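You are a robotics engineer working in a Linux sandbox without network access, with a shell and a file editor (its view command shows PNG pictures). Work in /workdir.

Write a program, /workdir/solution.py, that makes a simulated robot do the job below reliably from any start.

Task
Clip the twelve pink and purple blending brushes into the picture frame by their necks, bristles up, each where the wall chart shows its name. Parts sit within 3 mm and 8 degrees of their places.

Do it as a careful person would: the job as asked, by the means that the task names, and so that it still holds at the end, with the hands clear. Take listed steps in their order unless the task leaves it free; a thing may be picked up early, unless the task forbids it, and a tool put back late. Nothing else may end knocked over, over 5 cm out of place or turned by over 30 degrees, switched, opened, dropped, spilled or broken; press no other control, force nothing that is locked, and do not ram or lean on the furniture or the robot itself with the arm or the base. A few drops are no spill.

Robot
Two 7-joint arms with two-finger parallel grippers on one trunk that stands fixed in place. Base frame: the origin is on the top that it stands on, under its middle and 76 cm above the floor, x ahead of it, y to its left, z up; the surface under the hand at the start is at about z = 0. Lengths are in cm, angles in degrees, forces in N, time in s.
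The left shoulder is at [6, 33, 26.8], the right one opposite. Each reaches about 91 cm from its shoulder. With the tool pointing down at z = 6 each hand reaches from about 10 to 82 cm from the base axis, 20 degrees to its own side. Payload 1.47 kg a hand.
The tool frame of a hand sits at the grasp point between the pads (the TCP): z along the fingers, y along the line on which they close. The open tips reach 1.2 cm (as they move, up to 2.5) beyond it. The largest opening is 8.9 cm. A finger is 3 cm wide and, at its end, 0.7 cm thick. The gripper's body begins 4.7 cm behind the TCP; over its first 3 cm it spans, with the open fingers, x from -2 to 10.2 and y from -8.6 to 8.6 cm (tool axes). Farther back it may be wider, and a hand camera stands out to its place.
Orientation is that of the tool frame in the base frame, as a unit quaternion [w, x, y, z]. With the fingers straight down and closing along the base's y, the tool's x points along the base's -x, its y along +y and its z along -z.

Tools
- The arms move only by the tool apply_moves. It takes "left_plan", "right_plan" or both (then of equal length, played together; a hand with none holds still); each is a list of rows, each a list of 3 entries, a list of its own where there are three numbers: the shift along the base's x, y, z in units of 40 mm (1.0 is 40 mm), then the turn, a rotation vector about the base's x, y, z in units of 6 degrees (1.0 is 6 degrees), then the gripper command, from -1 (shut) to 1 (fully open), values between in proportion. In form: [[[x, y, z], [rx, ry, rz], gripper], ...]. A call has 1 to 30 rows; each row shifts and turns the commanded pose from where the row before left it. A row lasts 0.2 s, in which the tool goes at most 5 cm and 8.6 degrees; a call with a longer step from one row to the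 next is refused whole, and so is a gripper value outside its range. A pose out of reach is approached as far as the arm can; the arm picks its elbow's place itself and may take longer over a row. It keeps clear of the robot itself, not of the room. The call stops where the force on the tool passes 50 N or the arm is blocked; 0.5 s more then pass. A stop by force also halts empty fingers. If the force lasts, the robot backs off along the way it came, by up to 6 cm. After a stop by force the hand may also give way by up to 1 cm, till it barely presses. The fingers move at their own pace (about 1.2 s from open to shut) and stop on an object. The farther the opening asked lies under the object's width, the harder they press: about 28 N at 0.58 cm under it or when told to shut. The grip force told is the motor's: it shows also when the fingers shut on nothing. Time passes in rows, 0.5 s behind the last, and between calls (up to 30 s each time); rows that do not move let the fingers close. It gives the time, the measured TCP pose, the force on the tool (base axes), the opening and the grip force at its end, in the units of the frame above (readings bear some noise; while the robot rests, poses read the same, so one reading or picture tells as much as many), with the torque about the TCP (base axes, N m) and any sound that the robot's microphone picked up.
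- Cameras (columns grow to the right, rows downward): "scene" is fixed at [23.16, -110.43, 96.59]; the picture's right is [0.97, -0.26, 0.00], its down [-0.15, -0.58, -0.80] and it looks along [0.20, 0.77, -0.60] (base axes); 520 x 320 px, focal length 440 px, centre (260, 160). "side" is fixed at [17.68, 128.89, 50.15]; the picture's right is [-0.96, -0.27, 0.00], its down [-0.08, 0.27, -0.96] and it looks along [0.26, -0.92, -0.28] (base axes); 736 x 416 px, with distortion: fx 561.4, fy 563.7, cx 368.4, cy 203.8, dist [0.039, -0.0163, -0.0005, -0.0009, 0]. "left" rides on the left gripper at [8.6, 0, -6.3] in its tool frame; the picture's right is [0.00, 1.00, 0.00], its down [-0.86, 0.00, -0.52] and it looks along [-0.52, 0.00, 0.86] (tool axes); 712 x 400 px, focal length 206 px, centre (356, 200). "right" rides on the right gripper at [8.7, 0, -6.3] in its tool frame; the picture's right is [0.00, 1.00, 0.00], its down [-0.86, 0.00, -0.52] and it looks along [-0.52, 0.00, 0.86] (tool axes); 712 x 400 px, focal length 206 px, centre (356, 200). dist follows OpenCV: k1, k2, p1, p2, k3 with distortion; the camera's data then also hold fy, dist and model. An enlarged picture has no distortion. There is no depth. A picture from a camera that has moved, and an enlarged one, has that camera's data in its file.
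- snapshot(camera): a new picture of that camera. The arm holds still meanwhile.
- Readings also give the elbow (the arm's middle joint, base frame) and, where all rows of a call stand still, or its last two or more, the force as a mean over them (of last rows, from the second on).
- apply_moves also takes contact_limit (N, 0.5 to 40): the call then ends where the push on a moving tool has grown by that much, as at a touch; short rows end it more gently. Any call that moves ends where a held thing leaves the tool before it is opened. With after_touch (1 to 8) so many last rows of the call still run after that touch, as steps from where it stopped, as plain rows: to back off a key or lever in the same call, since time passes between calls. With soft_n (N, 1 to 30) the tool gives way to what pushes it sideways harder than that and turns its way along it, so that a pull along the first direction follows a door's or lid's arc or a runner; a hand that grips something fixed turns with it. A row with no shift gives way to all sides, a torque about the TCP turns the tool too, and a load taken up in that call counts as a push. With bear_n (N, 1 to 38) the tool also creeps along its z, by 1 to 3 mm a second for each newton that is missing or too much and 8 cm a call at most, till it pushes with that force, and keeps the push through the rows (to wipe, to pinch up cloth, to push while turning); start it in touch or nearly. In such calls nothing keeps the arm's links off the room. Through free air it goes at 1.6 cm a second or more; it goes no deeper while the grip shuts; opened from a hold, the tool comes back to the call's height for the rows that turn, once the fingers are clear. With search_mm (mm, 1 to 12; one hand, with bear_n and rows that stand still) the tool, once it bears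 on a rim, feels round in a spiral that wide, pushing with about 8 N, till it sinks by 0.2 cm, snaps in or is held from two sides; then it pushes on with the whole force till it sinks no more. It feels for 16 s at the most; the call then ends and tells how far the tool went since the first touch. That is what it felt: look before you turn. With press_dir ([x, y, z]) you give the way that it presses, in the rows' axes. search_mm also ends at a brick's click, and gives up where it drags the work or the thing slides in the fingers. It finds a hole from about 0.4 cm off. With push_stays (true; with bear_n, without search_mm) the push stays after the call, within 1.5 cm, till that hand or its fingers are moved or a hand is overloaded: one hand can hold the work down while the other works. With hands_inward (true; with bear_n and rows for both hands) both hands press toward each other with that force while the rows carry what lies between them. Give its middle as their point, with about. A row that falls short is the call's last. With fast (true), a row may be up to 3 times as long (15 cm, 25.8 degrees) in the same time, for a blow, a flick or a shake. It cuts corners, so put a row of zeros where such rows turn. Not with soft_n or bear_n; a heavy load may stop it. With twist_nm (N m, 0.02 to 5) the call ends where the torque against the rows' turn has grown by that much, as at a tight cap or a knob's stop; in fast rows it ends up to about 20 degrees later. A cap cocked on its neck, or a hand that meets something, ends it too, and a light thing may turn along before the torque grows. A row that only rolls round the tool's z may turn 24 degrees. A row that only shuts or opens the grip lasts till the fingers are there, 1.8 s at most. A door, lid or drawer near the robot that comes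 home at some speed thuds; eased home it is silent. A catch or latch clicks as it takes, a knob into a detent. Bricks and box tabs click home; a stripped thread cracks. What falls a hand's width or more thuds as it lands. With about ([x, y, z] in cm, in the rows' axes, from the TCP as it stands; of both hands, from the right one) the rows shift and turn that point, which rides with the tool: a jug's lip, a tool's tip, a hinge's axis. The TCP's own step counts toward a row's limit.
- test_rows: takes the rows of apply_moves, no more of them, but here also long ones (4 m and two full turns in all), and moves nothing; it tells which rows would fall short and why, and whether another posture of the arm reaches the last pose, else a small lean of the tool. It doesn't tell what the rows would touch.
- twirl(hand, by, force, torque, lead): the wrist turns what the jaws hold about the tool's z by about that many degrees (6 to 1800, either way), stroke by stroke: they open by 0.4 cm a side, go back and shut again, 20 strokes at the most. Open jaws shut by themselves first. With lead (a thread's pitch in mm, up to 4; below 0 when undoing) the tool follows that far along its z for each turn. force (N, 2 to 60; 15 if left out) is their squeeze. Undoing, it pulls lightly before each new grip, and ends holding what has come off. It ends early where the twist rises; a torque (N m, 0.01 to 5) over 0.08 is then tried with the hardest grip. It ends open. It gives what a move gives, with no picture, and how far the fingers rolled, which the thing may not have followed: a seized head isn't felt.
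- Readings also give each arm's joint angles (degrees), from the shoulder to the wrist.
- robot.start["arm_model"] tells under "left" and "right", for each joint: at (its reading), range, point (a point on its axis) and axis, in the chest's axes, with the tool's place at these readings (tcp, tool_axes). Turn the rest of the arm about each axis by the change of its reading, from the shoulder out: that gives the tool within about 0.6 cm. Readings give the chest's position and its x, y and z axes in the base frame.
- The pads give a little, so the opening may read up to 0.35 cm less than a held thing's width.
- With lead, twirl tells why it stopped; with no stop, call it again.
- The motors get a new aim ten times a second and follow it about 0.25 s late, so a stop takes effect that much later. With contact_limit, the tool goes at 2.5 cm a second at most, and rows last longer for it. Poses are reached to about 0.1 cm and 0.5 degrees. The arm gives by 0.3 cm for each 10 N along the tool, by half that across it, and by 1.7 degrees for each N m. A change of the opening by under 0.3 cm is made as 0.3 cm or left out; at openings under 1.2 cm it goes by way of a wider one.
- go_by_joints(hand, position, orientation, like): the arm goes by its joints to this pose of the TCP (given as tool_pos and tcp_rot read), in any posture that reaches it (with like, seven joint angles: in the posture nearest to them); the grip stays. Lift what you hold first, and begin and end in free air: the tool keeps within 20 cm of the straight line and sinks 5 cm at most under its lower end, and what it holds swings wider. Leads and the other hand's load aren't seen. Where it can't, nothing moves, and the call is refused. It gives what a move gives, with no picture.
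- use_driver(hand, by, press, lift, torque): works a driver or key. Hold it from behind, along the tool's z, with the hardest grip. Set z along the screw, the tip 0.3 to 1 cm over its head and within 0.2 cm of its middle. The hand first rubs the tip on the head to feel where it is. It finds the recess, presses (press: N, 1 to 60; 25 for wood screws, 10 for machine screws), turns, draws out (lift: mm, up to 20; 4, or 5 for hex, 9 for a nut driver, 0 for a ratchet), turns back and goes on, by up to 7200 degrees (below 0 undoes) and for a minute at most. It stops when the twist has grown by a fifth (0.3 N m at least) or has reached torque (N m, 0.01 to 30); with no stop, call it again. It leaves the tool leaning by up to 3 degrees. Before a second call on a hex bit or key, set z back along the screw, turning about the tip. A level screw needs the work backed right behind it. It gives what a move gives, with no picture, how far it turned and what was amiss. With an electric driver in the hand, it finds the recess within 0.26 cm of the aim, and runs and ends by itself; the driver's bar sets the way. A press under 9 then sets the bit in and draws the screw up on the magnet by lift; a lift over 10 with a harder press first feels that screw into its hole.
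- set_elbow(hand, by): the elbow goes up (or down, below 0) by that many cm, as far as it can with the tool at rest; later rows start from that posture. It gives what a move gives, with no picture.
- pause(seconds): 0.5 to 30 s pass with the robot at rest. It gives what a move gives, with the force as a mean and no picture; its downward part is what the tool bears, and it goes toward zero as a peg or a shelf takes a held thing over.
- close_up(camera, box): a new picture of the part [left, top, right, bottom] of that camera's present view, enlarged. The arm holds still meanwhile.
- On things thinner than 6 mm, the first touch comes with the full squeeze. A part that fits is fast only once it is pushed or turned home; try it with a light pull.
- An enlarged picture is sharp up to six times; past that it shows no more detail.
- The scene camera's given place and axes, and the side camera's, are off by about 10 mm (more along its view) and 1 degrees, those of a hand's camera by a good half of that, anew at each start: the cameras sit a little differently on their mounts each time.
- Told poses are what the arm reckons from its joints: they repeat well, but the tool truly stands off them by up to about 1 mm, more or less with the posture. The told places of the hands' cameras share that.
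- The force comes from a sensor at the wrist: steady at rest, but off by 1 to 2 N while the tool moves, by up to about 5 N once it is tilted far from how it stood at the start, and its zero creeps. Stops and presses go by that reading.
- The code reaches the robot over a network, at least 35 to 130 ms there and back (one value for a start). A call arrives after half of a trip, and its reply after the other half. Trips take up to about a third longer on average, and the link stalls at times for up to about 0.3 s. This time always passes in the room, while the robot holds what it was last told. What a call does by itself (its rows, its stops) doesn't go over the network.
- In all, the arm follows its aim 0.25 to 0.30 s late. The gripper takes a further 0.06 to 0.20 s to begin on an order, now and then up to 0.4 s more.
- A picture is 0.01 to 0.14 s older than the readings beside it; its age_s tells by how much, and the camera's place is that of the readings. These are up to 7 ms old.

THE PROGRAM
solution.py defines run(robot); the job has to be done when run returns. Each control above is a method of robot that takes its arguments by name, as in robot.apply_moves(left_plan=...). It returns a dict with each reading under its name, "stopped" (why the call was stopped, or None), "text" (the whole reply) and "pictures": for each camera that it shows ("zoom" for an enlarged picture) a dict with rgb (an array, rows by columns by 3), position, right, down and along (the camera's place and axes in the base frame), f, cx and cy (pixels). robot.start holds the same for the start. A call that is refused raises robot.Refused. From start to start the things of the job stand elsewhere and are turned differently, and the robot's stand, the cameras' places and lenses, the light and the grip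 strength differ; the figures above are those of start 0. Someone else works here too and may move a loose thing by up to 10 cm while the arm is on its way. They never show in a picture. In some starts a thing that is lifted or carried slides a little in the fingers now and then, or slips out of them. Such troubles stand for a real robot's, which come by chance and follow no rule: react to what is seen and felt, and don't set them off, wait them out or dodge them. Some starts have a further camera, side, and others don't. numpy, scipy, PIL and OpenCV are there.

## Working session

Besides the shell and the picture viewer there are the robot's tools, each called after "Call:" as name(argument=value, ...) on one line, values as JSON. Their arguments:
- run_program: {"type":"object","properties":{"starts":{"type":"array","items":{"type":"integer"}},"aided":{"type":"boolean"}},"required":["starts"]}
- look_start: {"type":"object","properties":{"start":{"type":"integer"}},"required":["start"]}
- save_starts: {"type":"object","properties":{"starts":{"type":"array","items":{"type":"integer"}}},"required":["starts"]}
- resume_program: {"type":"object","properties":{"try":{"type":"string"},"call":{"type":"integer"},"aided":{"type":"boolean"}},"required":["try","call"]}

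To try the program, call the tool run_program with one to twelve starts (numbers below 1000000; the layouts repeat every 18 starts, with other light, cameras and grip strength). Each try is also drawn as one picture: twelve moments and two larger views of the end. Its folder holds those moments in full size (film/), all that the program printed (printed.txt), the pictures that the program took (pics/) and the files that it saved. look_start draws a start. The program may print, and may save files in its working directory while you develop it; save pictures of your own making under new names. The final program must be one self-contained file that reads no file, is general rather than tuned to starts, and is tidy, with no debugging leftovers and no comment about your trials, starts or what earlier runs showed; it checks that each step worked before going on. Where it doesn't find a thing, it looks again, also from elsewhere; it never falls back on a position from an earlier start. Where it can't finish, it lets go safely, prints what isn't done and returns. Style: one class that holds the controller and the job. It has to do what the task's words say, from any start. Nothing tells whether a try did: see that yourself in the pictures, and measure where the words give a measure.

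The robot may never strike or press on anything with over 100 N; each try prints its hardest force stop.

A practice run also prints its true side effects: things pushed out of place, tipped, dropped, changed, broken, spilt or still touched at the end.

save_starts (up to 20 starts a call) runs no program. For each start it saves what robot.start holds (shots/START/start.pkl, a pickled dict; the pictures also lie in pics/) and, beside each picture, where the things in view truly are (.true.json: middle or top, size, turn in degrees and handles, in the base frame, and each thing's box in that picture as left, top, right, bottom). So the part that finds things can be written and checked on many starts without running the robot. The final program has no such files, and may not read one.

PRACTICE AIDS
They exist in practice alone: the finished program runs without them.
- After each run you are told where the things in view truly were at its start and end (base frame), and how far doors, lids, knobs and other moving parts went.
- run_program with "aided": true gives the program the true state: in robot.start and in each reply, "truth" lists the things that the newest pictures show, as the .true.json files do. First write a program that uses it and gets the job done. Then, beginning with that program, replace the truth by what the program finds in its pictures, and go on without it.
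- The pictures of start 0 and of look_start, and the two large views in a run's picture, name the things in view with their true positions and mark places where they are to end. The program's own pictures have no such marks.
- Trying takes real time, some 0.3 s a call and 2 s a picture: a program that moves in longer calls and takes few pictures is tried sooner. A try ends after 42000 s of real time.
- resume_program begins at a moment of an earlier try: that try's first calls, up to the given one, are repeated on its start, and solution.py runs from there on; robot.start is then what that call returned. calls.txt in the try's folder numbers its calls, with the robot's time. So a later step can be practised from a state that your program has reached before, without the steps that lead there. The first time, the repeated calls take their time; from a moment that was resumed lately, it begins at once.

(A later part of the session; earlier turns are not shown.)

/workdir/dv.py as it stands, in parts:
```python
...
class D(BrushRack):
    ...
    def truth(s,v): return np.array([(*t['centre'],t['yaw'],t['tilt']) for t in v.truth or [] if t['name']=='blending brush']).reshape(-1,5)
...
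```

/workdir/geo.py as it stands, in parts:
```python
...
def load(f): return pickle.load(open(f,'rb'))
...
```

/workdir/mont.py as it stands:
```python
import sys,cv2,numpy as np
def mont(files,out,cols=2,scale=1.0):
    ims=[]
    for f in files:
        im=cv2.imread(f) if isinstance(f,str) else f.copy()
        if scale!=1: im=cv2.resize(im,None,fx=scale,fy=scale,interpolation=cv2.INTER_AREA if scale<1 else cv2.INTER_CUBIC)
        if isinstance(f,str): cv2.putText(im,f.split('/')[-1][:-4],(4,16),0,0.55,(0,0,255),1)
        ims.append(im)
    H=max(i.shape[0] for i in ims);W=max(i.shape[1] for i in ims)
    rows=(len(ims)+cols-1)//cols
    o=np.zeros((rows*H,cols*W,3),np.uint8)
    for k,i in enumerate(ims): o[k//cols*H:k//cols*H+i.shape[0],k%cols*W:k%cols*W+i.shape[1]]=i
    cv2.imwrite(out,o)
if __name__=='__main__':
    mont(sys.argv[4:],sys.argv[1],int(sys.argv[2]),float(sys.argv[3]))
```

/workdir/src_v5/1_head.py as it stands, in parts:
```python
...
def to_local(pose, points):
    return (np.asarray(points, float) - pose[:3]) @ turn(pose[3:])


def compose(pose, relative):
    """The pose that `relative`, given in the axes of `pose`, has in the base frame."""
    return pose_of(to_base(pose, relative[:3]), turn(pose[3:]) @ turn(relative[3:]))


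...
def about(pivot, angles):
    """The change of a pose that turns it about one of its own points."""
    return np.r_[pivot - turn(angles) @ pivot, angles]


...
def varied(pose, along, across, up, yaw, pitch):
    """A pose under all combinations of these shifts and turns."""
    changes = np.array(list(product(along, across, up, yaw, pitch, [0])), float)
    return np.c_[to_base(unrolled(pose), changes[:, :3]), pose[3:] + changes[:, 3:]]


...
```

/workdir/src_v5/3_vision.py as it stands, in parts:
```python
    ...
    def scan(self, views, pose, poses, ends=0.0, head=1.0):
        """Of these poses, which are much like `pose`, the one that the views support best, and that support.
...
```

```bash
cd /workdir; sed -n 251,480p src/6_handling.py; cat src/dev_tail.py; cat dv.py lg.sh
```

```text
        Near the rim the brush is tilted, so that it and the fingertips just clear the slope.
        """
        brush, clip = self.carried, self.clips[index]
        outside = self.now[brush.hand + '_opening'] / 2 + FINGER_THICKNESS + 0.05
        tips = to_local(brush.held, corners([-1.5, 1.5], [-outside, -1, 1, outside], [-FINGER_TIP - 0.05]))
        points = np.r_[SURFACE[SURFACE[:, 2] < 0.3][::3], tips] - [NECK, 0, 0]
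        neck, tilts = to_base(clip, [0, across, 0]), corners([0, -2, -4], np.arange(0, 5), np.arange(0, -21, -2))
        angles = tilts + [0.7 * clip[3], 0, 0]
        placed = points @ turn(angles).transpose(0, 2, 1) + neck
        heights = (rim_height(placed) - placed[..., 2]).max(1) + 0.04
        best = (heights + np.abs(tilts) @ [0.02, 0.02, 0.004]).argmin()
        pose = compose(np.r_[neck[:2], heights[best], angles[best]], np.array([-NECK, 0, 0, 0, 0, 0]))
        return compose(compose(self.frame, pose), invert(brush.held))

    def sight(self, hand, index, brush):
        """Measures a brush and its clip in one picture, and shifts the frame with the clip. Gives how well it fits."""
        view = self.close_up(hand, around(brush.pose, width=4))
        if not self.align_frame(view, index, 0.24):
            self.release_frame(OTHER[hand])
            raise RuntimeError('the clip is not where it was')
        pose, quality = self.fit([view], brush.pose, LEVEL)
        if quality < 0.4:
            other, better = self.fit_level(view, brush.pose, 4.5)
            pose, quality = (other, better) if better > quality + 0.05 else (pose, quality)
        require(quality > 0.2, 'the brush does not sit as it should')
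        along = to_local(pose, brush.pose[:3])[0]
        if brush is self.carried:
            # The fingers hide much of the handle, so a small shift along it is more likely an error of the fit.
            pose = compose(pose, np.array([along * (abs(along) < 0.5), 0, 0, 0, 0, 0]))
            brush.held = compose(invert(self.pose(hand)), pose)
        brush.pose = pose
        require(abs(along) < 0.9, 'the brush has shifted along its length')
        return quality

    def feel_neck(self, hand, index):
        """Touches the top of the tongue with the neck, which tells how far the brush has tipped in the fingers."""
        brush, tool = self.carried, self.tool_for_neck(index, 0.25)
        height = tool[2] + ON_TONGUE
        require(self.move(hand, raised(tool, height + 1.8)), 'the hand did not get above the tongue')
        self.move(hand, raised(tool, height - 0.5), stride=0.15, contact_limit=2.5)
        tip = np.degrees((self.pose(hand)[2] - height) / (NECK - brush.grasp[0]))
        require(-4.5 < tip < 11, 'the brush has tipped too far in the fingers')
        brush.held = compose(brush.held, about(np.array([brush.grasp[0], 0, 0]), [0, max(tip, -1.5), 0]))

    def bring_to_clip(self, hand, index):
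        """Carries the brush to its clip, and holds it just over the place before the mouth."""
        require(self.now[hand + '_opening'] > 1.6, 'the brush does not lie flat in the fingers')
        require(self.lift(hand), 'the brush could not be lifted')
        self.hold_frame(OTHER[hand], index)
        hover = self.tool_for_neck(index, MOUTH) + [0, -0.7, 3, 0, 0, 0]
        require(self.travel(hand, hover, CARRY), 'the hand did not get above the clip')
        self.sight(hand, index, self.carried)
        self.feel_neck(hand, index)
        here, mouth = self.pose(hand), self.tool_for_neck(index, MOUTH)
        clear = max(here[2], mouth[2]) + 0.8
        require(self.move(hand, raised(here, clear), raised(mouth, clear), stride=1.0),
                'the hand did not get to the mouth of the clip')

    def across(self, index):
        """The place across a clip that the neck of the carried brush has reached."""
        return SEAT + self.neck_error(index, self.carried.pose)[1]

    def push_in(self, hand, index, lower=0.0):
        """Pushes the neck toward its seat, passing the lip this much lower than reckoned. False if it goes too hard."""
        stops = [stop for stop in (MOUTH, -1.45, -1.2, -0.8, -0.4) if stop > self.across(index) - 0.2] + [SEAT + 0.03]
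        path = [backed(self.tool_for_neck(index, stop), np.interp(stop, [-1.4, -0.4], [-lower, 0])) for stop in stops]
        self.move(hand, *path, stride=0.15, contact_limit=12)
        easy = not self.now['stopped'] and np.linalg.norm(self.now[hand + '_force'][:2]) < 11
        self.sight(hand, index, self.carried)
        return easy

    def pass_lip(self, hand, index):
        """Rests the brush before the mouth and pushes it in. If the neck catches on the lip, rests it more firmly."""
        for force in (2, 4, 6):
            mouth = self.tool_for_neck(index, MOUTH)
            self.move(hand, raised(mouth, mouth[2] + 0.25), stride=0.3, contact_limit=4)
            self.move(hand, raised(mouth, mouth[2] - 0.35), stride=0.1, contact_limit=force)
            lower = mouth[2] - self.pose(hand)[2]
            require(lower > -0.25, 'something is in the way before the clip')
            self.sight(hand, index, self.carried)
            self.push_in(hand, index, lower + 0.025 * force)
            if self.across(index) > UNDER_LIP:
                return
        self.move(hand, self.tool_for_neck(index, MOUTH), stride=0.3)
        raise RuntimeError('the neck does not go under the tongue')

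    def seat(self, hand, index, at_clip):
        """Slides the neck of the carried brush under the tongue until it is seen to sit in its place, and lets go.

        If that fails with the neck still clear of the clip, the brush stays in hand.
        """
        try:
            if at_clip:
                self.sight(hand, index, self.carried)
            if self.across(index) < UNDER_LIP:
                self.pass_lip(hand, index)
            for _ in range(5):
                if self.is_seated(index, self.carried.pose, 0.14) or not self.push_in(hand, index):
                    break
        finally:
            if self.carried and self.across(index) > MOUTH + 0.25:
                self.let_go(hand)

    def inspect(self, hand, index, slack):
        """Looks at a brush that has been let go in a clip. It counts as clipped only if it sits in its place."""
        brush = self.last_seen[index]
        brush.pose = np.r_[brush.pose[:2], BACKING + BRUSH_AXIS, brush.pose[3], 0, 0]
        self.clipped.discard(index)
        self.brushes = without(self.brushes, brush) + [brush]
        seen = self.sight(hand, index, brush) > 0.3
        require(seen and self.is_seated(index, brush.pose, slack), 'the brush does not sit in its place')
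        self.brushes = without(self.brushes, brush)
        self.clipped.add(index)

    # ---------------------------------------------------------------- the job

    def hand_at(self, place):
        """The hand on whose side of the frame's middle a place is."""
        return 'left' if to_local(self.frame, place[:3])[1] > 0 else 'right'

    def side_of(self, index):
        """The side whose hand has to fill a clip so that the other has room to hold the frame; 0 if either can."""
        y = self.clips[index][1] + (MOUTH + SEAT) / 2
        return int(np.sign(y)) if abs(y) > 5 else 0

    def advance(self, index, brush):
        """Clips a brush in if it lies handy for that, or else lays it so that it does."""
        nearer, at_clip = self.hand_at(brush.pose), self.at_clip(index, brush.pose)
        can_clip = {hand: SIDE[hand] != -self.side_of(index) and not brush.tumbled for hand in SIDE}
        within = {hand: np.linalg.norm(to_base(brush.pose, [GRIP, 0, 0])[:2] - self.shoulder(hand)) < SPAN
                  for hand in SIDE}
        grasps = OTHER_GRASPS if brush.tumbled else CLIPPING_GRASPS + (NUDGING_GRASPS if at_clip else OTHER_GRASPS)
        for hand in sorted((nearer, OTHER[nearer]), key=lambda hand: not (can_clip[hand] and within[hand])):
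            if at_clip or (can_clip[hand] and hand == nearer and not self.on_frame(brush.pose)):
                self.hold_frame(OTHER[hand], index)
            else:
                self.make_room(hand, brush.pose)
            grasp = self.choose_grasp(hand, brush, grasps)
            if grasp:
                break
        require(grasp, 'the brush is out of reach')
        self.take(hand, brush, grasp)
        if can_clip[hand] and (at_clip or grasp in CLIPPING_GRASPS):
            if not at_clip:
                self.bring_to_clip(hand, index)
            self.seat(hand, index, at_clip)
            self.inspect(hand, index, 0.26)
        else:
            if at_clip:
                out = turn(self.frame[3:]) @ [0, MOUTH - 0.5 - self.across(index), 0.4]
                self.move(hand, self.pose(hand) + np.r_[out, 0, 0, 0], stride=0.2, contact_limit=10)
            for _ in range(2):
                if abs(brush.held[5]) > 45 and brush.grasp[2] == 0:
                    self.pass_over(brush.hand)
            self.lay_down(brush.hand, index)

    def fill(self, index):
        """Works at one clip until its brush sits in it, or some attempts have gone by. True if nothing went wrong."""
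        smooth, doubtful = True, False
        for _ in range(7):
            try:
                brush = self.find(index, doubtful)
                if brush is None:
                    print(f'Clip {index + 1}: its brush was not found.')
                    break
                self.advance(index, brush)
                doubtful = abs(brush.pose[5]) > 20
            except (RuntimeError, self.robot.Refused) as trouble:
                print(f'Clip {index + 1}: {trouble}.')
                smooth, doubtful = False, True
            if self.carried:
                self.attempt('Laying the brush down', self.lay_down, self.carried.hand, index)
            if index in self.clipped:
                return smooth
        return False

    def check_all(self):
        """Looks closely at each of the clipped brushes once more."""
        hand = self.nearer_hand(self.frame)
        self.find_frame(hand)
        for index in sorted(self.clipped):
            pose = self.last_seen[index].pose = self.seated_pose(index)
            tool = compose(pose, np.array([GRIP, 0, FINGER_TIP - BRUSH_AXIS, 180, 0, 0]))
            self.make_room(hand, pose)
            require(self.travel(hand, backed(tool, *VIEWING)), 'the frame could not be looked over')
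            self.attempt(f'Clip {index + 1}', self.inspect, hand, index, 0.3)

    def do_job(self):
        """Fills each row from left to right, so that the room before each mouth is free, with few changes of hands."""
        self.prepare()
        rounds, hand = [0] * len(self.clips), 'left'

        def hand_for(index):
            brush = self.named(index)
            return self.hand_at(brush.pose) if brush else None

        def next_clips():
            rows = [[k for k in range(first, first + 6) if k not in self.clipped and rounds[k] < 3] for first in (0, 6)]
            return [row[0] for row in rows if row]

        while next_clips():
            index = min(next_clips(), key=lambda index: (rounds[index], hand_for(index) != hand))
            hand = hand_for(index)
            rounds[index] += 1
            if not self.fill(index) or not next_clips():
                self.attempt('Looking over the frame', self.check_all)

    def attempt(self, topic, step, *arguments, **options):
        """Takes a step, and tells what went wrong if it fails."""
        try:
            step(*arguments, **options)
        except (RuntimeError, self.robot.Refused) as trouble:
            print(f'{topic}: {trouble}.')

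    def run(self):
        self.attempt('Stopped early', self.do_job)
        if self.carried:
            self.attempt('Letting go', self.set_down_here)
        for hand in SIDE:
            self.attempt(f'The {hand} hand is not clear', self.park, hand)
        missing = [index + 1 for index in range(12) if index not in self.clipped]
        print(f'Not done: clips {missing}.' if missing else 'All twelve brushes are clipped in.')


import pickle, time, traceback, sys, os
np.set_printoptions(suppress=True, precision=2, linewidth=220)
T0 = time.time(); cv2.setNumThreads(1)
LOG = open('log.txt', 'w')
def log(*a):
    print(*a, file=LOG, flush=True)

class Dev(BrushRack):
    def __init__(s, robot):
        super().__init__(robot); s.views = []; s.true = None; s.n = 0
    def call(s, name, **kw):
        s.n += 1; q0 = s.now.get(kw.get('hand', 'left') + '_joint angles')
        r = super().call(name, **kw) if not s.carried else s.call2(name, kw)
        if r.get('truth') is not None: s.true = r['truth']
        if r['stopped'] and ('as much as was asked' not in str(r['stopped']) or kw.get('contact_limit', 0) > 5): log('   STOP', s.now['clock'], name, str(r['stopped'])[:260])
        if name == 'go_by_joints': log('   BY JOINTS', kw['hand'], np.round(kw['position'], 1), np.round(s.now[kw['hand'] + '_joint angles']))
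        if name == 'set_elbow': log('   ELBOW', s.now['clock'], kw['hand'], np.round(q0), np.round(s.now[kw['hand'] + '_joint angles']))
        for k in r:
            if 'sound' in k and r[k]: log('   SOUND', s.now['clock'], r[k])
        return r
    def call2(s, name, kw):
        try: return super().call(name, **kw)
        except RuntimeError:
            log('   SLIP', s.now['clock'], s.now['stopped'], s.pose('left'), s.pose('right')); raise
    def view_of(s, hand, picture):
        v = super().view_of(hand, picture)
        f = sys._getframe(2); v.tag = f.f_code.co_name + '<' + f.f_back.f_code.co_name
        v.hand = hand; v.truth = s.true; v.clock = s.now['clock']; v.k = len(s.views); v.joints = s.now[hand + '_joint angles']
        v.carried = None if s.carried is None else {k: np.copy(x) for k, x in vars(s.carried).items() if isinstance(x, np.ndarray)}
        v.frame = np.copy(s.frame)
        s.views.append(v)
        if len(s.views) > 12: s.views[-12].edges = None
        if s.free is not None:
            for o in s.views[:-12]:
                if o.rgb.ndim == 3: o.rgb = cv2.imencode('.png', o.rgb)[1]
        return v
    def reaches(s, hand, *poses):
        t = s.robot.test_rows(**{hand + '_plan': s.rows(hand, poses, 25, 45)})['text']
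        if 'fall short' in t and sys._getframe(1).f_code.co_name != 'choose_grasp': log('   SHORT', sys._getframe(1).f_code.co_name, hand, s.pose(hand).round(), poses[-1].round(), t[:200].replace('\n', ' '))
        return 'fall short' not in t
    def move(s, hand, *poses, **o):
        r = super().move(hand, *poses, **o)
        if not r and not s.now['stopped'] and sys._getframe(2).f_code.co_name != 'release_frame': log('   MISS', sys._getframe(1).f_code.co_name, hand, poses[-1].round(1), s.pose(hand).round(1), np.round(s.now[hand + '_joint angles']), s.now['text'][:150].replace('\n', ' '))
        return r
    def tb(s):
        return np.array([(*t['centre'], t['yaw'], t['tilt']) for t in s.true or [] if t['name'] == 'blending brush']).reshape(-1, 5)
    def dump(s):
        out = []
        for v in s.views:
            d = dict(vars(v)); d['edges'] = None; d['rgb'] = cv2.imencode('.png', v.rgb)[1] if v.rgb.ndim == 3 else v.rgb; out.append(d)
        plain = lambda L: [vars(b) for b in L]
        pickle.dump(dict(views=out, mount=s.mount, names=s.names, frame=s.frame, clips=s.clips, free=s.free,
                         brushes=plain(s.brushes)), open('dev.pkl', 'wb'))

    def sight(s, hand, index, brush):
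        f0 = s.frame.copy()
        q = super().sight(hand, index, brush)
        log('      sight', s.neck_error(index, brush.pose), 'frame+', (s.frame - f0)[:2], 'held', brush.held, 'op', s.now[hand + '_opening'], 'F', s.now[hand + '_force'], 'Fh', s.now[OTHER[hand] + '_force'], 'q', np.round(s.q, 2))
        s.err(brush.pose); return q
    def clip_near(s, *a):
        r = super().clip_near(*a); s.q = [r[1], 0]; return r
    def advance(s, index, brush):
        if getattr(s, 'troubles', 0) >= getattr(s, 'patience', 25): raise KeyError('too many troubles')
        try: super().advance(index, brush)
        except RuntimeError as e:
            s.troubles = getattr(s, 'troubles', 0) + 1; log(f"  {s.now['clock']:.0f}s v{len(s.views)-1} TROUBLE {e}"); raise
    def fill(s, index):
        r = super().fill(index)
        log(f"{s.now['clock']:.0f}s [{time.time() - T0:.0f}] v{len(s.views) - 1} FILL {index} {index in s.clipped} frame", s.frame)
        return r
    def let_go(s, hand):
        log('      let go', hand, s.carried.pose, np.round(s.now[hand + '_joint angles'])); super().let_go(hand)
    def note_hold(s, hand, brush, grasp):
        super().note_hold(hand, brush, grasp)
        if brush.tumbled: log('      hold', hand, grasp, 'held', brush.held, 'op', s.now[hand + '_opening'])
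    def examine(s, place, points, height, radius):
        r = super().examine(place, points, height, radius)
        log(f"    {s.now['clock']:.0f}s v{len(s.views)-1} examine", place[:2], radius, [(b.pose.round(1).tolist(), round(float(b.quality), 2)) for b in r if radius < 5 or not s.lies_flat(b.pose) and b.quality > 0.4])
        if radius < 5:
            for b in r: s.err(b.pose, 'exam')
        return r
    def fit(s, *a):
        r = super().fit(*a); s.q = [getattr(s, 'q', [0])[0], r[1]]; return r
    def push_in(s, hand, index, lower=0.0):
        log('      push', round(lower, 2), 'F', s.now[hand + '_force']); return super().push_in(hand, index, lower)
    def feel_neck(s, hand, index):
        h = s.carried.held.copy()
        try: super().feel_neck(hand, index)
        finally:
            if s.carried: log('      tip', (s.carried.held - h)[4].round(2), 'F', s.now[hand + '_force'], 'tool', s.pose(hand), 'q', np.round(s.now[hand + '_joint angles']))
    def err(s, pose, tag=''):
        t = s.tb()
        if len(t):
            c = to_base(pose, [0, 0, 0.62]); k = np.linalg.norm(t[:, :3] - c, axis=1).argmin()
            log('         true', tag, t[k], 'seen-true', np.r_[c - t[k, :3], wrap(pose[3] - t[k, 3])])
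    def take(s, hand, brush, *g):
        try: super().take(hand, brush, *g)
        except RuntimeError: log('      failed take', hand, g, brush.pose, s.pose(hand)); raise
        log(f"   {s.now['clock']:.0f}s v{len(s.views)-1} take", hand, brush.pose, brush.grasp, 'op', s.now[hand + '_opening'], 'q', np.round(s.q[1], 2)); s.err(brush.pose, 'take')

def traced(name):
    f = getattr(BrushRack, name)
    def g(s, *a, **k):
        def short(x):
            if isinstance(x, SimpleNamespace): return f'v{x.k}' if hasattr(x, 'k') else 'B' + str(getattr(x, 'pose', ''))
            if isinstance(x, (list, tuple)): return '[' + ','.join(short(y) for y in x[:7]) + ']'
            if isinstance(x, np.ndarray) and x.size > 20: return 'A'
            if isinstance(x, (float, np.floating)): return f'{x:.2f}'
            return str(x)
        s.depth = getattr(s, 'depth', 0) + 1
        try: r = getattr(super(Dev, s), name)(*a, **k)
        except Exception as e:
            log(' ' * s.depth + f"{s.now['clock']:.0f}s v{len(s.views) - 1} {name} FAILED {e}"); raise
        finally: s.depth -= 1
        log(' ' * s.depth + f"{s.now['clock']:.0f}s [{time.time() - T0:.0f}] v{len(s.views) - 1} {name}({', '.join(short(x) for x in a)}) -> {short(r)}")
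        return r
    setattr(Dev, name, g)
for n in TRACE: traced(n)

def run(robot):
    d = Dev(robot); t = time.time()
    try:
        d.run()
    except Exception:
        traceback.print_exc(file=sys.stdout); log(traceback.format_exc())
    finally:
        log('mount', d.mount, 'frame', d.frame)
        if d.clips: log('clips', np.array([compose(d.frame, c) for c in d.clips])[:, [0, 1, 3]].ravel())
        for b in d.brushes: log('loose', b.pose, round(b.quality, 2), None if b.reading is None else (int(b.reading.argmax()), np.sort(b.reading)[-2:]))
        print('real', round(time.time() - t), 'clock', d.now['clock'], 'views', len(d.views), 'calls', d.n)
        d.dump()
import pickle,sys,time,glob,os,numpy as np,cv2
sys.path.insert(0,'/workdir')
from mont import mont
np.set_printoptions(suppress=True,precision=2,linewidth=200)
exec(compile(''.join(open(f).read() for f in sorted(glob.glob('/workdir/src/[1-9]_*.py'))),'src','exec'))
class D(BrushRack):
    def __init__(s,run):
        super().__init__(SimpleNamespace(start={}))
        P=pickle.load(open(f'/workdir/runs/{run}/dev.pkl','rb')); s.run_name=run
        s.mount,s.frame,s.clips,s.free=P['mount'],P['frame'],P['clips'],P['free']
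        s.names=P.get('names') or [c['name'] for c in P['cells']]; s.brushes=[SimpleNamespace(**c) for c in P['brushes']]; s.V=P['views']
    def v(s,k):
        v=SimpleNamespace(**s.V[k]); v.rgb=cv2.imdecode(v.rgb,1); return v
    def tagged(s,t): return [s.v(k) for k,v in enumerate(s.V) if t in v['tag']]
    def truth(s,v): return np.array([(*t['centre'],t['yaw'],t['tilt']) for t in v.truth or [] if t['name']=='blending brush']).reshape(-1,5)
    def draw(s,v,poses=(),txt=''):
        im=np.ascontiguousarray(v.rgb[...,::-1])
        for p in poses:
            for a in s.project(v,to_base(p,s.outline(v,p)[0])): cv2.circle(im,tuple((a*16).astype(int)),10,(0,255,0),-1,shift=4)
        cv2.putText(im,f'{v.k} {v.tag[:24]} {txt}',(4,18),0,0.6,(0,0,255),2); return im
if __name__=='__main__':
    s=D(sys.argv[1]); ims=[]
    for a in sys.argv[4:]:
        if a[0].isdigit():
            r=[int(x) for x in a.split('-')]; ims+=[s.draw(s.v(k)) for k in range(r[0],min(r[-1]+1,len(s.V)))]
        else: ims+=[s.draw(v) for v in s.tagged(a)]
    mont(ims,'/workdir/tmp/m.png',int(sys.argv[2]),float(sys.argv[3]))
#!/bin/bash
# lg.sh RUN from to : condensed log
grep -v "^ *true\|sight\|push \|tip \|SOUND" runs/$1/log.txt | sed -n "$2,$3p" | sed 's/  */ /g; s/\[ /[/g; s/ \]/]/g' | cut -c1-${4:-190}
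```

```bash
cd /workdir; ls runs | tail -20; grep -n "TROUBLE\|failed take\|MISS\|SHORT\|STOP\|BY JOINTS\|SLIP" runs/033_start151/log.txt | cut -c1-260; cat runs/033_start151/printed.txt
```

```text
025_start131
025_start137
026_start137
027_start137
028_start131
028_start137
029_start131
030_start144
030_start145
030_start146
030_start147
031_start144
032_start144
033_start148
033_start149
033_start150
033_start151
033_start152
033_start153
034_start152
33:      failed take left ((-3.7, 180, 0),) [ 36.55  22.6    0.58 349.06   0.     0.  ] [ 33.    23.27   7.1  169.09  -0.01  -0.11]
34:  164s v50 TROUBLE the fingers did not get the brush
72:   SHORT travel left [  38.   29.    9. -180.    0.    0.] [  34.    6.    7. -180.    0.    0.] left hand would fall short: row 2, 3, 4, 5, 6 (row 2: joint 6, 7 at its end (1 is at the shoulder); short by 2.3 cm and 34.0 degrees; another posture of the arm
73:  307s v74 TROUBLE the hand did not get above the clip
115:   SHORT travel left [  30.    8.    9. -179.   -1.    0.] [ 33.  47.  21. 207.   0.   0.] left hand would fall short: row 2, 3, 4, 5, 6, 9 (row 2: joint 5, 7 at its end (1 is at the shoulder); short by 1.3 cm and 10.0 degrees; another posture of the arm r
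116:   BY JOINTS left [33. 47. 21.] [-27. -32.  -0. 149.  -0.  63.   0.]
151:   MISS push_in right [  49.    -7.4    3.6 -179.5    0.3    0.1] [ 49.1  -8.    3.6 179.1   0.2   0.8] [ 47.  24. -17. 122.  10.  36.  24.] clock: 529.2 left_tool_pos: [55.96, 13.89, 4.16] left_tcp_rot: [0.081, 0.703, 0.703, -0.071] left_force: [-4.7, 2.2
172:  540s v114 TROUBLE the brush does not sit in its place
Clip 3: the fingers did not get the brush.
Clip 7: the hand did not get above the clip.
Clip 5: the brush does not sit in its place.
All twelve brushes are clipped in.
real 2162 clock 921.1 views 192 calls 609
```

```bash
cd /workdir; for r in 030_start144 030_start145 030_start146 030_start147 033_start148 033_start149 033_start150 033_start152 033_start153; do echo == $r; cat runs/$r/printed.txt | head -20; done; cat t29.py
```

```text
== 030_start144
Clip 5: the brush is no longer where it was.
Clip 5: the brush is no longer where it was.
All twelve brushes are clipped in.
real 2509 clock 844.0 views 176 calls 524
== 030_start145
Clip 7: the brush slipped out of the fingers.
Clip 7: the brush does not sit as it should.
All twelve brushes are clipped in.
real 2262 clock 840.5 views 168 calls 528
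== 030_start146
Clip 6: the brush is no longer where it was.
All twelve brushes are clipped in.
real 2399 clock 779.6 views 166 calls 485
== 030_start147
Clip 8: the brush is no longer where it was.
Clip 8: the neck does not go under the tongue.
All twelve brushes are clipped in.
real 2443 clock 823.5 views 173 calls 524
== 033_start148
All twelve brushes are clipped in.
real 1662 clock 655.4 views 137 calls 431
== 033_start149
Clip 7: the brush slipped out of the fingers.
All twelve brushes are clipped in.
real 1930 clock 814.8 views 161 calls 505
== 033_start150
Clip 7: the brush has tipped too far in the fingers.
Clip 11: the brush is no longer where it was.
All twelve brushes are clipped in.
real 2120 clock 933.2 views 204 calls 589
== 033_start152
Clip 3: the brush does not sit in its place.
Clip 2: the brush does not sit in its place.
Clip 7: the brush does not sit in its place.
Clip 5: the brush slipped out of the fingers.
Clip 4: the brush does not sit in its place.
Clip 10: the brush does not sit in its place.
Clip 6: the neck does not go under the tongue.
Clip 4: the brush does not sit in its place.
Clip 5: the brush does not sit in its place.
Clip 6: the brush does not sit in its place.
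Clip 12: the brush does not sit in its place.
Clip 12: the brush is caught on the frame.
All twelve brushes are clipped in.
real 3395 clock 1559.3 views 321 calls 943
== 033_start153
All twelve brushes are clipped in.
real 1616 clock 626.1 views 138 calls 433
import re,glob,sys,numpy as np
np.set_printoptions(suppress=True,precision=2,linewidth=200)
def arr(s): return np.array([float(x) for x in s.replace(',',' ').split()])
for f in sorted(sum((glob.glob(f'runs/{p}*/log.txt') for p in sys.argv[1:]),[])):
    L=open(f).read().split('\n'); D={}; hand=None
    for i,l in enumerate(L):
        m=re.search(r' take (left|right) \[',l)
        if m and 'failed' not in l: hand=m.group(1)
        if 'FILL' in l: hand=None
        m=re.match(r'\s*true (take)? *\[(.*?)\] seen-true \[(.*?)\]',l)
        if m and hand:
            e=arr(m.group(3)); t=arr(m.group(2))
            if m.group(1): k='take'
            else:
                p=arr(re.search(r'sight \[(.*?)\]',L[i-1]).group(1)); op=float(re.search(r'op ([\d.]+)',L[i-1]).group(1))
                k='hover' if p[2]>2 else 'insp' if op>2.3 else 'held'
            if np.abs(e[:3]).max()<0.6: D.setdefault((hand,k),[]).append(e[:3])
    m=[l for l in L if l.startswith('mount')]
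    M=re.findall(r'array\(\[(.*?)\]\)',m[0]) if m else ['0','0']
    for h,mm in zip(('left','right'),M):
        print(f[5:17],h[0],arr(mm),*[f"{k} {np.mean(D[h,k],0)}" for k in ('take','hover','held','insp') if (h,k) in D])
```

```bash
cd /workdir; sed -n '28,42p;66,90p;108,122p' runs/033_start151/log.txt | sed 's/  */ /g' | cut -c1-330; python t29.py 033
```

```text
 true [52.6 5. 2.1 1. 0. ] seen-true [ 0.05 0.05 0.04 -0.33]
 let go left [52.65 5.05 1.52 0.67 0.18 0.37] [ 57. 28. -24. 117. 18. 38. 22.]
 sight [-0.05 0.04 0. -0.27] frame+ [ 0.04 -0.04] held [ -3.35 -0.06 -2.12 179.3 0.41 0.25] op 2.57 F [-0.2, 0.5, -0.3] Fh [-3.8, -2.1, 19.9] q [0.51 0.48]
 true [52.7 5. 2.1 1. 0. ] seen-true [-0.08 0.02 0. -0.29]
152s [209] v48 FILL 1 True frame [44.94 -1.03 0.9 -0.02 0. 0. ]
 failed take left ((-3.7, 180, 0),) [ 36.55 22.6 0.58 349.06 0. 0. ] [ 33. 23.27 7.1 169.09 -0.01 -0.11]
 164s v50 TROUBLE the fingers did not get the brush
 169s v53 examine [36.55 22.6 ] 14 [([37.1, 34.1, 0.7, -2.5, -2.4, -35.1], 0.48)]
 185s v56 examine [30.23 28.59] 3 [([30.2, 28.6, 0.6, -9.8, 0.4, 0.1], 0.59)]
 true exam [ 30.2 28.5 1.2 -10. 0. ] seen-true [-0.01 0.06 0.04 0.22]
189s [298] v59 search(2, [36.55 22.6 ]) -> B[ 30.08 28.65 0.58 350.53 -0. 0. ]
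 196s v60 take left [30.14 28.63 0.58 -9.76 0. -0. ] (-3.7, 180, 0) op 1.83 q 0.73
 true take [ 30.2 28.6 1.2 -11. 0. ] seen-true [-0.06 0.03 -0. 1.24]
 ELBOW 199.2 left [ 55. -66. -57. 174. -54. 69. 39.] [ 18. -45. -11. 178. -11. 47. 7.]
 sight [ 0.04 -2.6 2.95 -1.07] frame+ [0.02 0. ] held [ -3.65 -0.04 -2.03 179.07 0.04 0.35] op 1.83 F [0.2, 0.2, -0.5] Fh [-3.8, -2.0, 19.7] q [0.59 0.42]
 ELBOW 291.9 left [ -42. -20. 37. 148. -155. -36. 149.] [ -24. -16. 24. 147. -165. -34. 162.]
 ELBOW 294.3 left [ -28. -7. 32. 137. -172. -34. 171.] [ -28. -7. 32. 138. -172. -34. 171.]
 301s v74 take left [39.91 29.01 0.58 0.46 -0. 0. ] (-3.7, 180, 0) op 1.83 q 0.73
 true take [39.9 29. 1.2 0. 0. ] seen-true [0.01 0.01 0. 0.46]
 ELBOW 303.4 left [-110. -26. 103. 134. -144. -46. 148.] [-120. -17. 119. 132. -157. -42. 163.]
 ELBOW 305.2 left [-121. -21. 118. 129. -152. -44. 158.] [-129. -17. 129. 128. -160. -42. 166.]
 SHORT travel left [ 38. 29. 9. -180. 0. 0.] [ 34. 6. 7. -180. 0. 0.] left hand would fall short: row 2, 3, 4, 5, 6 (row 2: joint 6, 7 at its end (1 is at the shoulder); short by 2.3 cm and 34.0 degrees; another posture of the arm reaches the last pose)
 307s v74 TROUBLE the hand did not get above the clip
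 ELBOW 308.2 left [ -92. -10. 92. 119. -168. -61. 175.] [ -93. -10. 93. 119. -168. -61. 175.]
 ELBOW 309.9 left [ -93. -10. 93. 119. -168. -61. 174.] [ -93. -10. 93. 119. -168. -61. 174.]
 let go left [39.98 29. 0.56 -0. 0.11 0. ] [-121. -32. 115. 137. -131. -40. 136.]
 ELBOW 318.5 left [ -99. -24. 94. 141. -144. -43. 147.] [-108. -12. 109. 139. -161. -38. 166.]
 ELBOW 320.8 left [-110. -20. 107. 127. -154. -49. 160.] [-116. -16. 116. 127. -160. -48. 167.]
 ELBOW 323.4 left [ -68. -20. 49. 141. -152. -41. 147.] [ -57. -16. 42. 140. -159. -39. 156.]
 ELBOW 325.4 left [ -63. -13. 49. 136. -161. -38. 159.] [ -63. -13. 49. 137. -161. -38. 159.]
 ELBOW 328.1 left [ -53. -31. 41. 149. -150. -51. 140.] [ -32. -23. 28. 147. -163. -47. 157.]
 ELBOW 331.1 left [ -59. -6. 62. 130. -172. -45. 171.] [ -59. -6. 62. 130. -172. -45. 171.]
 333s v77 examine [39.98 29. ] 14 []
 ELBOW 344.4 left [ -48. -22. 52. 142. -147. -42. 142.] [ -40. -19. 47. 141. -153. -40. 149.]
 ELBOW 346.4 left [ -46. -16. 54. 138. -154. -40. 152.] [ -28. -11. 41. 137. -165. -38. 164.]
 ELBOW 349.1 left [ -68. -10. 54. 144. -158. -29. 154.] [ -68. -10. 54. 144. -158. -29. 154.]
 ELBOW 351.1 left [ -79. -12. 64. 140. -155. -32. 152.] [ -79. -12. 64. 140. -155. -32. 152.]
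 ELBOW 354.9 left [ -61. -26. 51. 152. -146. -43. 136.] [ -37. -17. 34. 150. -162. -38. 157.]
 ELBOW 357.5 left [-103. -9. 104. 132. -166. -40. 165.] [-103. -8. 104. 132. -166. -39. 165.]
 359s v80 examine [40.05 29.07] 3 [([40.0, 29.1, 0.6, -0.1, 0.5, -1.0], 0.71)]
 true [37.3 8.4 2.1 0. 0. ] seen-true [-0.02 0.13 0.07 0.04]
 let go left [37.28 8.53 1.55 0.04 -0.09 -0. ] [-113. -30. 146. 117. -154. -41. -163.]
 sight [-0.05 -0.07 0. 0.34] frame+ [-0.02 0. ] held [ -3.63 -0.06 -2.08 179.01 -0.66 0.12] op 2.51 F [0.1, 0.4, 0.1] Fh [-4.5, -1.8, 19.6] q [0.53 0.71]
 true [37.3 8.4 2.1 0. 0. ] seen-true [-0.05 0.08 0. 0.35]
408s [765] v88 FILL 6 True frame [45.09 -0.76 0.9 0.01 0. 0. ]
 ELBOW 410.8 left [-101. -20. 139. 121. -161. -45. -154.] [-101. -20. 139. 121. -161. -45. -154.]
 ELBOW 411.7 left [-101. -20. 139. 121. -161. -45. -154.] [-101. -20. 139. 121. -161. -45. -154.]
 SHORT travel left [ 30. 8. 9. -179. -1. 0.] [ 33. 47. 21. 207. 0. 0.] left hand would fall short: row 2, 3, 4, 5, 6, 9 (row 2: joint 5, 7 at its end (1 is at the shoulder); short by 1.3 cm and 10.0 degrees; another posture of the arm reaches the last pose)
 BY JOINTS left [33. 47. 21.] [-27. -32. -0. 149. -0. 63. 0.]
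 sight [ 0.09 0.01 0. -0.65] frame+ [-0.16 -0.04] held [ -3.71 -0.01 -2.16 178.86 0.91 -0.13] op 8.87 F [-0.8, 0.1, 0.3] Fh [-0.3, 0.4, 0.1] q [0.57 0.66]
 true [52.7 9.4 2.1 2. 0. ] seen-true [-0.01 -0.02 0. 0.43]
 sight [ 0.04 0.01 0. -0.07] frame+ [-0.04 -0.02] held [ -3.35 -0.06 -2.12 179.3 0.41 0.25] op 8.87 F [-0.9, 0.0, 0.6] Fh [-0.1, 0.5, 0.0] q [0.57 0.64]
 true [52.7 5. 2.1 1. 0. ] seen-true [-0.1 0.01 0. 0.01]
 sight [0.03 0. 0. 0. ] frame+ [ 0.06 -0.02] held [ -3.65 -0.01 -2.04 179.04 0.2 0.35] op 8.87 F [-1.0, 0.2, 0.5] Fh [-0.3, 0.4, 0.0] q [0.53 0.61]
 true [52.8 0.6 2.1 1. 0. ] seen-true [-0.07 0. 0. -0.42]
033_start148 l [ 0.02  0.37  0.03 -0.08  0.45 -0.12] take [-0.07 -0.03  0.  ] hover [-0.11 -0.05  0.01] held [-0.1  -0.05 -0.01] insp [-0.12 -0.07  0.  ]
033_start148 r [ 0.2  -0.6   0.39  0.68  0.2  -0.18] take [-0.   -0.01  0.  ] hover [ 0.   -0.06  0.  ] held [-0.01 -0.04  0.02] insp [-0.04 -0.04  0.  ]
033_start149 l [-0.63 -0.06  1.1  -0.47  0.43  0.52] take [0.04 0.03 0.02] hover [-0.04  0.08  0.02] held [0.   0.06 0.02] insp [-0.03  0.05  0.  ]
033_start149 r [-0.09  0.65 -0.54 -0.78  0.35 -0.17] take [-0.01  0.02  0.  ] hover [-0.02  0.01  0.01] held [-0.02  0.02 -0.01] insp [-0.05  0.02  0.  ]
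033_start150 l [-0.6   0.15 -0.46 -0.21  0.3   0.62] take [-0.19  0.03  0.  ] hover [-0.15  0.02  0.07] held [-0.18  0.03 -0.01] insp [-0.24 -0.01  0.  ]
033_start150 r [ 0.46  0.07 -0.64 -0.07 -0.22 -0.39] take [ 0.03 -0.02  0.  ] hover [ 0.05 -0.03  0.02] held [ 0.03 -0.06 -0.02] insp [-0.   -0.03  0.  ]
033_start151 l [ 0.34 -0.28 -1.03  0.18  0.93 -0.67] take [0.02 0.01 0.  ] hover [-0.02  0.07  0.03] held [-0.03  0.07  0.02] insp [-0.05  0.01  0.  ]
033_start151 r [-0.52  0.63  0.17  0.03  0.13 -0.15] take [0.01 0.   0.  ] hover [0.05 0.02 0.03] held [ 0.12  0.02 -0.  ] insp [-0.07  0.   -0.01]
033_start152 l [-0.15 -0.54 -1.05  0.32  0.44 -0.68] take [-0.13 -0.01  0.  ] hover [-0.09  0.12  0.1 ] held [-0.14  0.08  0.04] insp [-0.2   0.06  0.  ]
033_start152 r [-0.93 -0.03  0.4  -0.73  0.06 -0.13] take [-0.02  0.01  0.  ] hover [0.01 0.05 0.03] held [-0.05  0.04  0.02] insp [-0.08  0.02  0.  ]
033_start153 l [ 0.08  0.21 -0.44  0.08 -0.72  0.19] take [-0.1   0.08  0.  ] hover [-0.06  0.17  0.02] held [-0.09  0.16 -0.01] insp [-0.09  0.16  0.  ]
033_start153 r [-0.44  0.12 -1.97 -0.22 -0.56 -0.52] take [0.12 0.03 0.  ] hover [0.08 0.05 0.04] held [ 0.08  0.05 -0.  ] insp [-0.01  0.06  0.  ]
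```

```bash
cd /workdir; sed -n '42,67p' runs/033_start151/log.txt | grep -v "true\|sight" | sed 's/  */ /g' | cut -c1-250; python - <<'E'
import sys; sys.path.insert(0,'/workdir')
from dv import *
s=D('033_start151')
for k in range(56,92):
    v=s.V[k]; print(k,v['hand'],round(v['clock']),v['tag'],np.round(v['tool']),np.round(v['joints']))
E
python - <<'E'
import pickle,glob
f=glob.glob('/workdir/shots/*/start.pkl')[0]; s=pickle.load(open(f,'rb')); print(s['arm_model']['left']['range'], s['arm_model']['right']['range'])
E
```

```text
 tip 0.17 F [0.2, 0.0, 0.3] tool [ 49.11 0.45 4.21 -178.63 -0.23 0.34] q [ 35. 28. 2. 112. -1. 40. 39.]
 push 0.06 F [0.5, 0.1, 0.0]
 let go left [52.71 0.65 1.51 0.53 0.32 -0.11] [ 35. 29. 2. 112. -1. 39. 39.]
218s [366] v64 FILL 2 True frame [44.98 -1.05 0.9 -0.02 0. 0. ]
235s [383] v68 check_all() -> None
 272s v71 take left [20.38 28.79 0.58 79.02 -0. 0.08] (-4.4, 180, 20) op 1.92 q 0.78
 let go left [39.97 28.94 0.58 -0.02 0.19 0.1 ] [ 37. -2. -46. 162. -110. -2. 101.]
 ELBOW 285.9 left [ -59. -31. 48. 169. -112. -29. 108.] [ -24. -16. 26. 160. -156. -16. 161.]
 ELBOW 288.4 left [ -56. -18. 56. 145. -148. -29. 154.] [ -45. -13. 49. 144. -160. -27. 168.]
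 ELBOW 291.9 left [ -42. -20. 37. 148. -155. -36. 149.] [ -24. -16. 24. 147. -165. -34. 162.]
 ELBOW 294.3 left [ -28. -7. 32. 137. -172. -34. 171.] [ -28. -7. 32. 138. -172. -34. 171.]
56 left 185 examine<examine [ 26.  23.  12. 153.   5.  -0.] [ 48. -54. -27. 175. -28.  53.  20.]
57 left 189 look_at<look_around [ 28.  29.  16. 170.  -1.   1.] [ 40. -55. -29. 166. -24.  68.  22.]
58 left 189 look_around<follow [ 28.  29.  16. 170.  -1.   1.] [ 40. -55. -29. 166. -24.  68.  22.]
59 left 189 look_around<follow [ 28.  29.  16. 170.  -1.   1.] [ 40. -55. -29. 166. -24.  68.  22.]
60 left 192 look_closely<take [ 23.  30.   8. 170.   0.  -0.] [ 45. -76. -53. 181. -53.  76.  36.]
61 left 202 sight<sight [  49.   -2.    6. -180.   -0.    0.] [ 36.  28.   3. 107.  -1.  44.  40.]
62 left 211 sight<sight [  49.   -1.    4. -179.    0.    0.] [ 37.  31.   2. 109.  -2.  40.  41.]
63 left 215 sight<sight [  49.    1.    4. -179.   -0.    0.] [ 35.  29.   2. 112.  -1.  39.  39.]
64 left 218 sight<sight [  46.    1.    9. -179.   -0.    0.] [ 36.  18.   3. 118.  -1.  44.  41.]
65 right 229 look_at<find_frame [  40.   -5.   30. -140.   15.    0.] [ 51. -20. -10. 130.  -5.  54.   4.]
66 right 232 sight<sight [  46.    9.    9. -177.   -0.   -0.] [ 51.  29.  -4. 101.   3.  50.  42.]
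67 right 234 sight<sight [  45.    5.    9. -179.   -0.    0.] [ 49.  24.  -5. 109.   3.  47.  41.]
68 right 235 sight<sight [  45.    0.    9. -179.    0.    0.] [ 46.  19.  -6. 117.   3.  44.  38.]
69 left 243 look_at<look_around [ 26.  27.  19. 164. -21.   1.] [ 26. -33. -10. 151.  -4.  83.   4.]
70 right 250 look_at<find_frame [  40.   -6.   30. -141.   15.   -0.] [ 52. -21. -11. 130.  -5.  55.   4.]
71 left 266 look_closely<take [  18.   20.    7. -101.   20.   -0.] [ 22. -41.  48. 173.  19.  55. 124.]
72 left 290 look_at<look_around [ 33.  30.  14. 173.  15.  -0.] [ -42.  -20.   37.  148. -155.  -36.  149.]
73 left 290 look_around<follow [ 33.  30.  14. 173.  15.  -0.] [ -42.  -20.   37.  148. -155.  -36.  149.]
74 left 296 look_closely<take [  33.   29.    8. -180.    0.    0.] [-104.  -17.  103.  139. -154.  -40.  159.]
75 left 322 examine<examine [  36.   36.   16. -174.   15.   -0.] [ -68.  -20.   49.  141. -152.  -41.  147.]
76 left 327 examine<examine [ 29.  30.  16. 173.   8.   0.] [ -53.  -31.   41.  149. -150.  -51.  140.]
77 left 333 examine<examine [ 35.  23.  16. 161.  15.   0.] [ -48.  -22.   52.  142. -147.  -42.  142.]
78 left 348 examine<examine [  36.   36.   11. -174.   15.   -0.] [ -68.  -10.   54.  144. -158.  -29.  154.]
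79 left 354 examine<examine [ 29.  30.  12. 173.   7.   0.] [ -61.  -26.   51.  152. -146.  -43.  136.]
80 left 359 examine<examine [ 35.  23.  11. 161.  15.  -0.] [ -54.  -15.   61.  145. -148.  -31.  143.]
81 left 365 look_at<look_around [ 33.  30.  14. 173.  15.   0.] [ -49.  -22.   42.  149. -149.  -38.  142.]
82 left 365 look_around<follow [ 33.  30.  14. 173.  15.   0.] [ -49.  -22.   42.  149. -149.  -38.  142.]
83 left 365 look_around<follow [ 33.  30.  14. 173.  15.   0.] [ -49.  -22.   42.  149. -149.  -38.  142.]
84 left 372 look_closely<take [  33.   29.    8. -180.    0.   -0.] [-102.  -19.  100.  139. -152.  -41.  156.]
85 left 392 sight<sight [ 34.   6.   7. 180.   0.  -0.] [-108.  -29.  144.  113. -156.  -45. -158.]
86 left 401 sight<sight [  34.    7.    4. -179.   -1.   -0.] [-112.  -32.  146.  114. -154.  -42. -161.]
87 left 405 sight<sight [  34.    8.    4. -179.   -1.    0.] [-113.  -30.  146.  117. -154.  -41. -163.]
88 left 408 sight<sight [  30.    8.    9. -179.   -0.    0.] [-101.  -20.  139.  122. -161.  -45. -153.]
89 right 424 look_at<find_frame [  40.   -5.   30. -140.   15.    0.] [ 48. -19.  -8. 129.  -4.  55.   3.]
90 right 427 sight<sight [  46.    9.    9. -177.   -0.   -0.] [ 49.  30.  -2. 101.   2.  50.  42.]
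91 right 429 sight<sight [  45.    5.    9. -179.    0.   -0.] [ 47.  24.  -3. 109.   2.  47.  41.]
[[-175.0, 175.0], [-116.0, 118.0], [-175.0, 175.0], [-3.0, 181.0], [-175.0, 175.0], [-95.0, 178.0], [-175.0, 175.0]] [[-175.0, 175.0], [-116.0, 118.0], [-175.0, 175.0], [-3.0, 181.0], [-175.0, 175.0], [-95.0, 178.0], [-175.0, 175.0]]
```

```bash
cd /workdir; cat > t30.py <<'E'
import sys; sys.path.insert(0,'/workdir')
from dv import *
from multiprocessing import Pool
def one(run):
    s=D(run); out=[]
    for k,V in enumerate(s.V):
        if V['carried'] is None or V['carried']['pose'][2]<3.5: continue
        v=s.v(k); c=v.carried; p=c['pose']; T=s.truth(v)
        if not len(T): continue
        t=T[np.linalg.norm(T[:,:3]-p[:3],axis=1).argmin()]
        along=to_local(p,v.tool[:3])[0]; t0=time.time()
        sc=[]
        for tip in range(0,61,6):
            q=compose(p,about(np.array([along,0,0]),[0,tip,0]))
            b,x=s.scan([v],q,varied(q,np.arange(-0.9,1,0.15),[-0.1,0,0.1],[-0.4,-0.2,0,0.2],[-1,0,1],[-2,0,2]),ends=1.5)
            sc.append(x)
        out.append(f"{run} v{k} tilt {t[4]:.0f} op {v.opening} best {6*np.argmax(sc)} {np.round(sc,2)} {time.time()-t0:.1f}s")
    return out
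runs=[os.path.basename(os.path.dirname(f)) for f in sorted(glob.glob('runs/03[34]*/dev.pkl'))]
with Pool(4) as P:
    for o in P.map(one,runs): print('\n'.join(o))
E
nproc; time python t30.py 2>&1 | sed 's/033_start//; s/0\././g'
```

```text
2
multiprocessing.pool.RemoteTraceback: 
"""
Traceback (most recent call last):
  File "/workdir/t3.py", line 5, in one
    s=D(run); out=[]
  File "/workdir/dv.py", line 11, in __init__
    s.names=P.get('names') or [c['name'] for c in P['cells']]; s.brushes=[SimpleNamespace(**c) for c in P['brushes']]; s.V=P['views']
                                                  ~^^^^^^^^^
KeyError: 'cells'
"""

The above exception was the direct cause of the following exception:

Traceback (most recent call last):
  File "/workdir/t3.py", line 21, in <module>
    for o in P.map(one,runs): print('\n'.join(o))
             ~~~~~^^^^^^^^^^
KeyError: 'cells'
real	0m10.308s
user	0m17.699s
sys	0m2.456s
```

```bash
cd /workdir; sed -i "s/P.get('names') or \[c\['name'\] for c in P\['cells'\]\]/P.get('names')/" dv.py; sed -i 's/Pool(4)/Pool(2)/' t30.py; time python t30.py > tmp/t30.txt 2>&1; wc -l tmp/t30.txt; sed 's/033_start//; s/ 0\./ ./g' tmp/t30.txt | awk '$4>1 || $8>0'; echo; awk '$4<=1 && $8==0' tmp/t30.txt | sed 's/033_start//; s/ 0\./ ./g' | shuf -n 14 --random-source=t30.py
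```

```text
76 tmp/t30.txt
148 v83 tilt 16 op 1.84 best 0 [0.76 .69 .65 .66 .6  .58 .57 .58 .58 .6  .63] .3s
148 v120 tilt 8 op 1.84 best 0 [0.75 .65 .58 .58 .55 .5  .5  .53 .55 .5  .53] .2s
149 v61 tilt 24 op 1.85 best 24 [0.47 .47 .53 .56 .6  .55 .57 .59 .53 .6  .58] .2s
149 v101 tilt 16 op 1.88 best 0 [0.82 .8  .77 .69 .66 .6  .59 .61 .59 .66 .7 ] .2s
149 v126 tilt 3 op 1.85 best 0 [0.84 .81 .72 .65 .57 .55 .53 .5  .5  .54 .54] .3s
149 v132 tilt 5 op 1.85 best 0 [0.78 .72 .73 .6  .55 .56 .56 .46 .4  .42 .46] .3s
149 v141 tilt 14 op 1.85 best 0 [0.75 .69 .71 .66 .61 .6  .59 .51 .5  .55 .55] .3s
150 v61 tilt 18 op 1.88 best 18 [0.66 .78 .87 .92 .91 .82 .73 .64 .58 .5  .49] .3s
150 v88 tilt 4 op 1.84 best 12 [0.73 .71 .75 .7  .67 .63 .61 .56 .48 .45 .45] .3s
150 v104 tilt 16 op 1.88 best 0 [0.8  .78 .71 .68 .67 .65 .63 .61 .61 .66 .64] .3s
150 v114 tilt 5 op 1.84 best 0 [0.86 .82 .66 .62 .56 .53 .57 .48 .45 .47 .47] .2s
150 v183 tilt 8 op 1.84 best 0 [0.79 .7  .64 .65 .64 .55 .53 .49 .47 .54 .55] .2s
151 v138 tilt 14 op 1.83 best 0 [0.85 .78 .71 .69 .63 .59 .55 .58 .62 .67 .69] .2s
151 v175 tilt 8 op 1.83 best 0 [0.74 .73 .69 .7  .62 .58 .47 .4  .42 .42 .49] .3s
152 v55 tilt 5 op 1.85 best 0 [0.6  .55 .52 .48 .47 .48 .49 .55 .53 .43 .41] .2s
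152 v139 tilt 14 op 1.85 best 0 [0.8  .73 .65 .58 .54 .52 .46 .42 .46 .47 .51] .2s
152 v200 tilt 16 op 1.85 best 0 [0.82 .76 .67 .63 .56 .55 .55 .57 .57 .59 .62] .2s
152 v217 tilt 16 op 1.85 best 0 [0.85 .76 .67 .64 .59 .55 .53 .58 .6  .6  .64] .2s
153 v83 tilt 16 op 1.84 best 0 [0.82 .71 .63 .62 .6  .57 .53 .6  .6  .63 .62] .2s
153 v121 tilt 10 op 1.84 best 0 [0.7  .61 .62 .61 .57 .54 .55 .55 .57 .45 .45] .3s

149 v45 tilt 0 op 1.88 best 0 [0.72 .71 .57 .51 .44 .44 .41 .42 .41 .43 .44] .2s
153 v71 tilt 0 op 1.84 best 0 [0.64 .61 .55 .51 .48 .5  .53 .52 .45 .39 .46] .2s
153 v115 tilt 0 op 1.84 best 0 [0.78 .66 .54 .51 .49 .48 .46 .48 .45 .46 .45] .2s
149 v111 tilt 0 op 1.85 best 0 [0.89 .83 .75 .65 .59 .59 .57 .55 .47 .47 .5 ] .3s
153 v100 tilt 0 op 1.84 best 0 [0.74 .63 .58 .55 .56 .54 .58 .6  .55 .49 .48] .2s
153 v51 tilt 0 op 1.84 best 0 [0.78 .68 .62 .57 .54 .52 .54 .51 .44 .44 .43] .2s
151 v45 tilt 0 op 1.89 best 0 [0.61 .54 .52 .5  .51 .51 .48 .51 .53 .51 .44] .3s
149 v89 tilt 0 op 1.85 best 0 [0.72 .67 .65 .63 .59 .51 .52 .41 .39 .42 .41] .2s
148 v71 tilt 0 op 1.84 best 0 [0.7  .63 .57 .54 .52 .51 .48 .48 .46 .39 .38] .2s
152 v127 tilt 0 op 1.85 best 0 [0.87 .84 .66 .57 .53 .51 .49 .45 .43 .44 .43] .2s
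151 v61 tilt 0 op 1.83 best 0 [0.7  .6  .56 .55 .52 .53 .54 .58 .59 .46 .39] .2s
152 v111 tilt 0 op 1.85 best 0 [0.89 .83 .67 .57 .5  .47 .39 .32 .38 .42 .44] .2s
150 v124 tilt 0 op 1.84 best 0 [0.74 .71 .61 .63 .61 .57 .53 .48 .47 .48 .48] .3s
153 v94 tilt 0 op 1.84 best 0 [0.85 .76 .66 .59 .54 .51 .51 .47 .45 .42 .45] .3s
real	0m9.921s
user	0m17.526s
sys	0m1.888s
```

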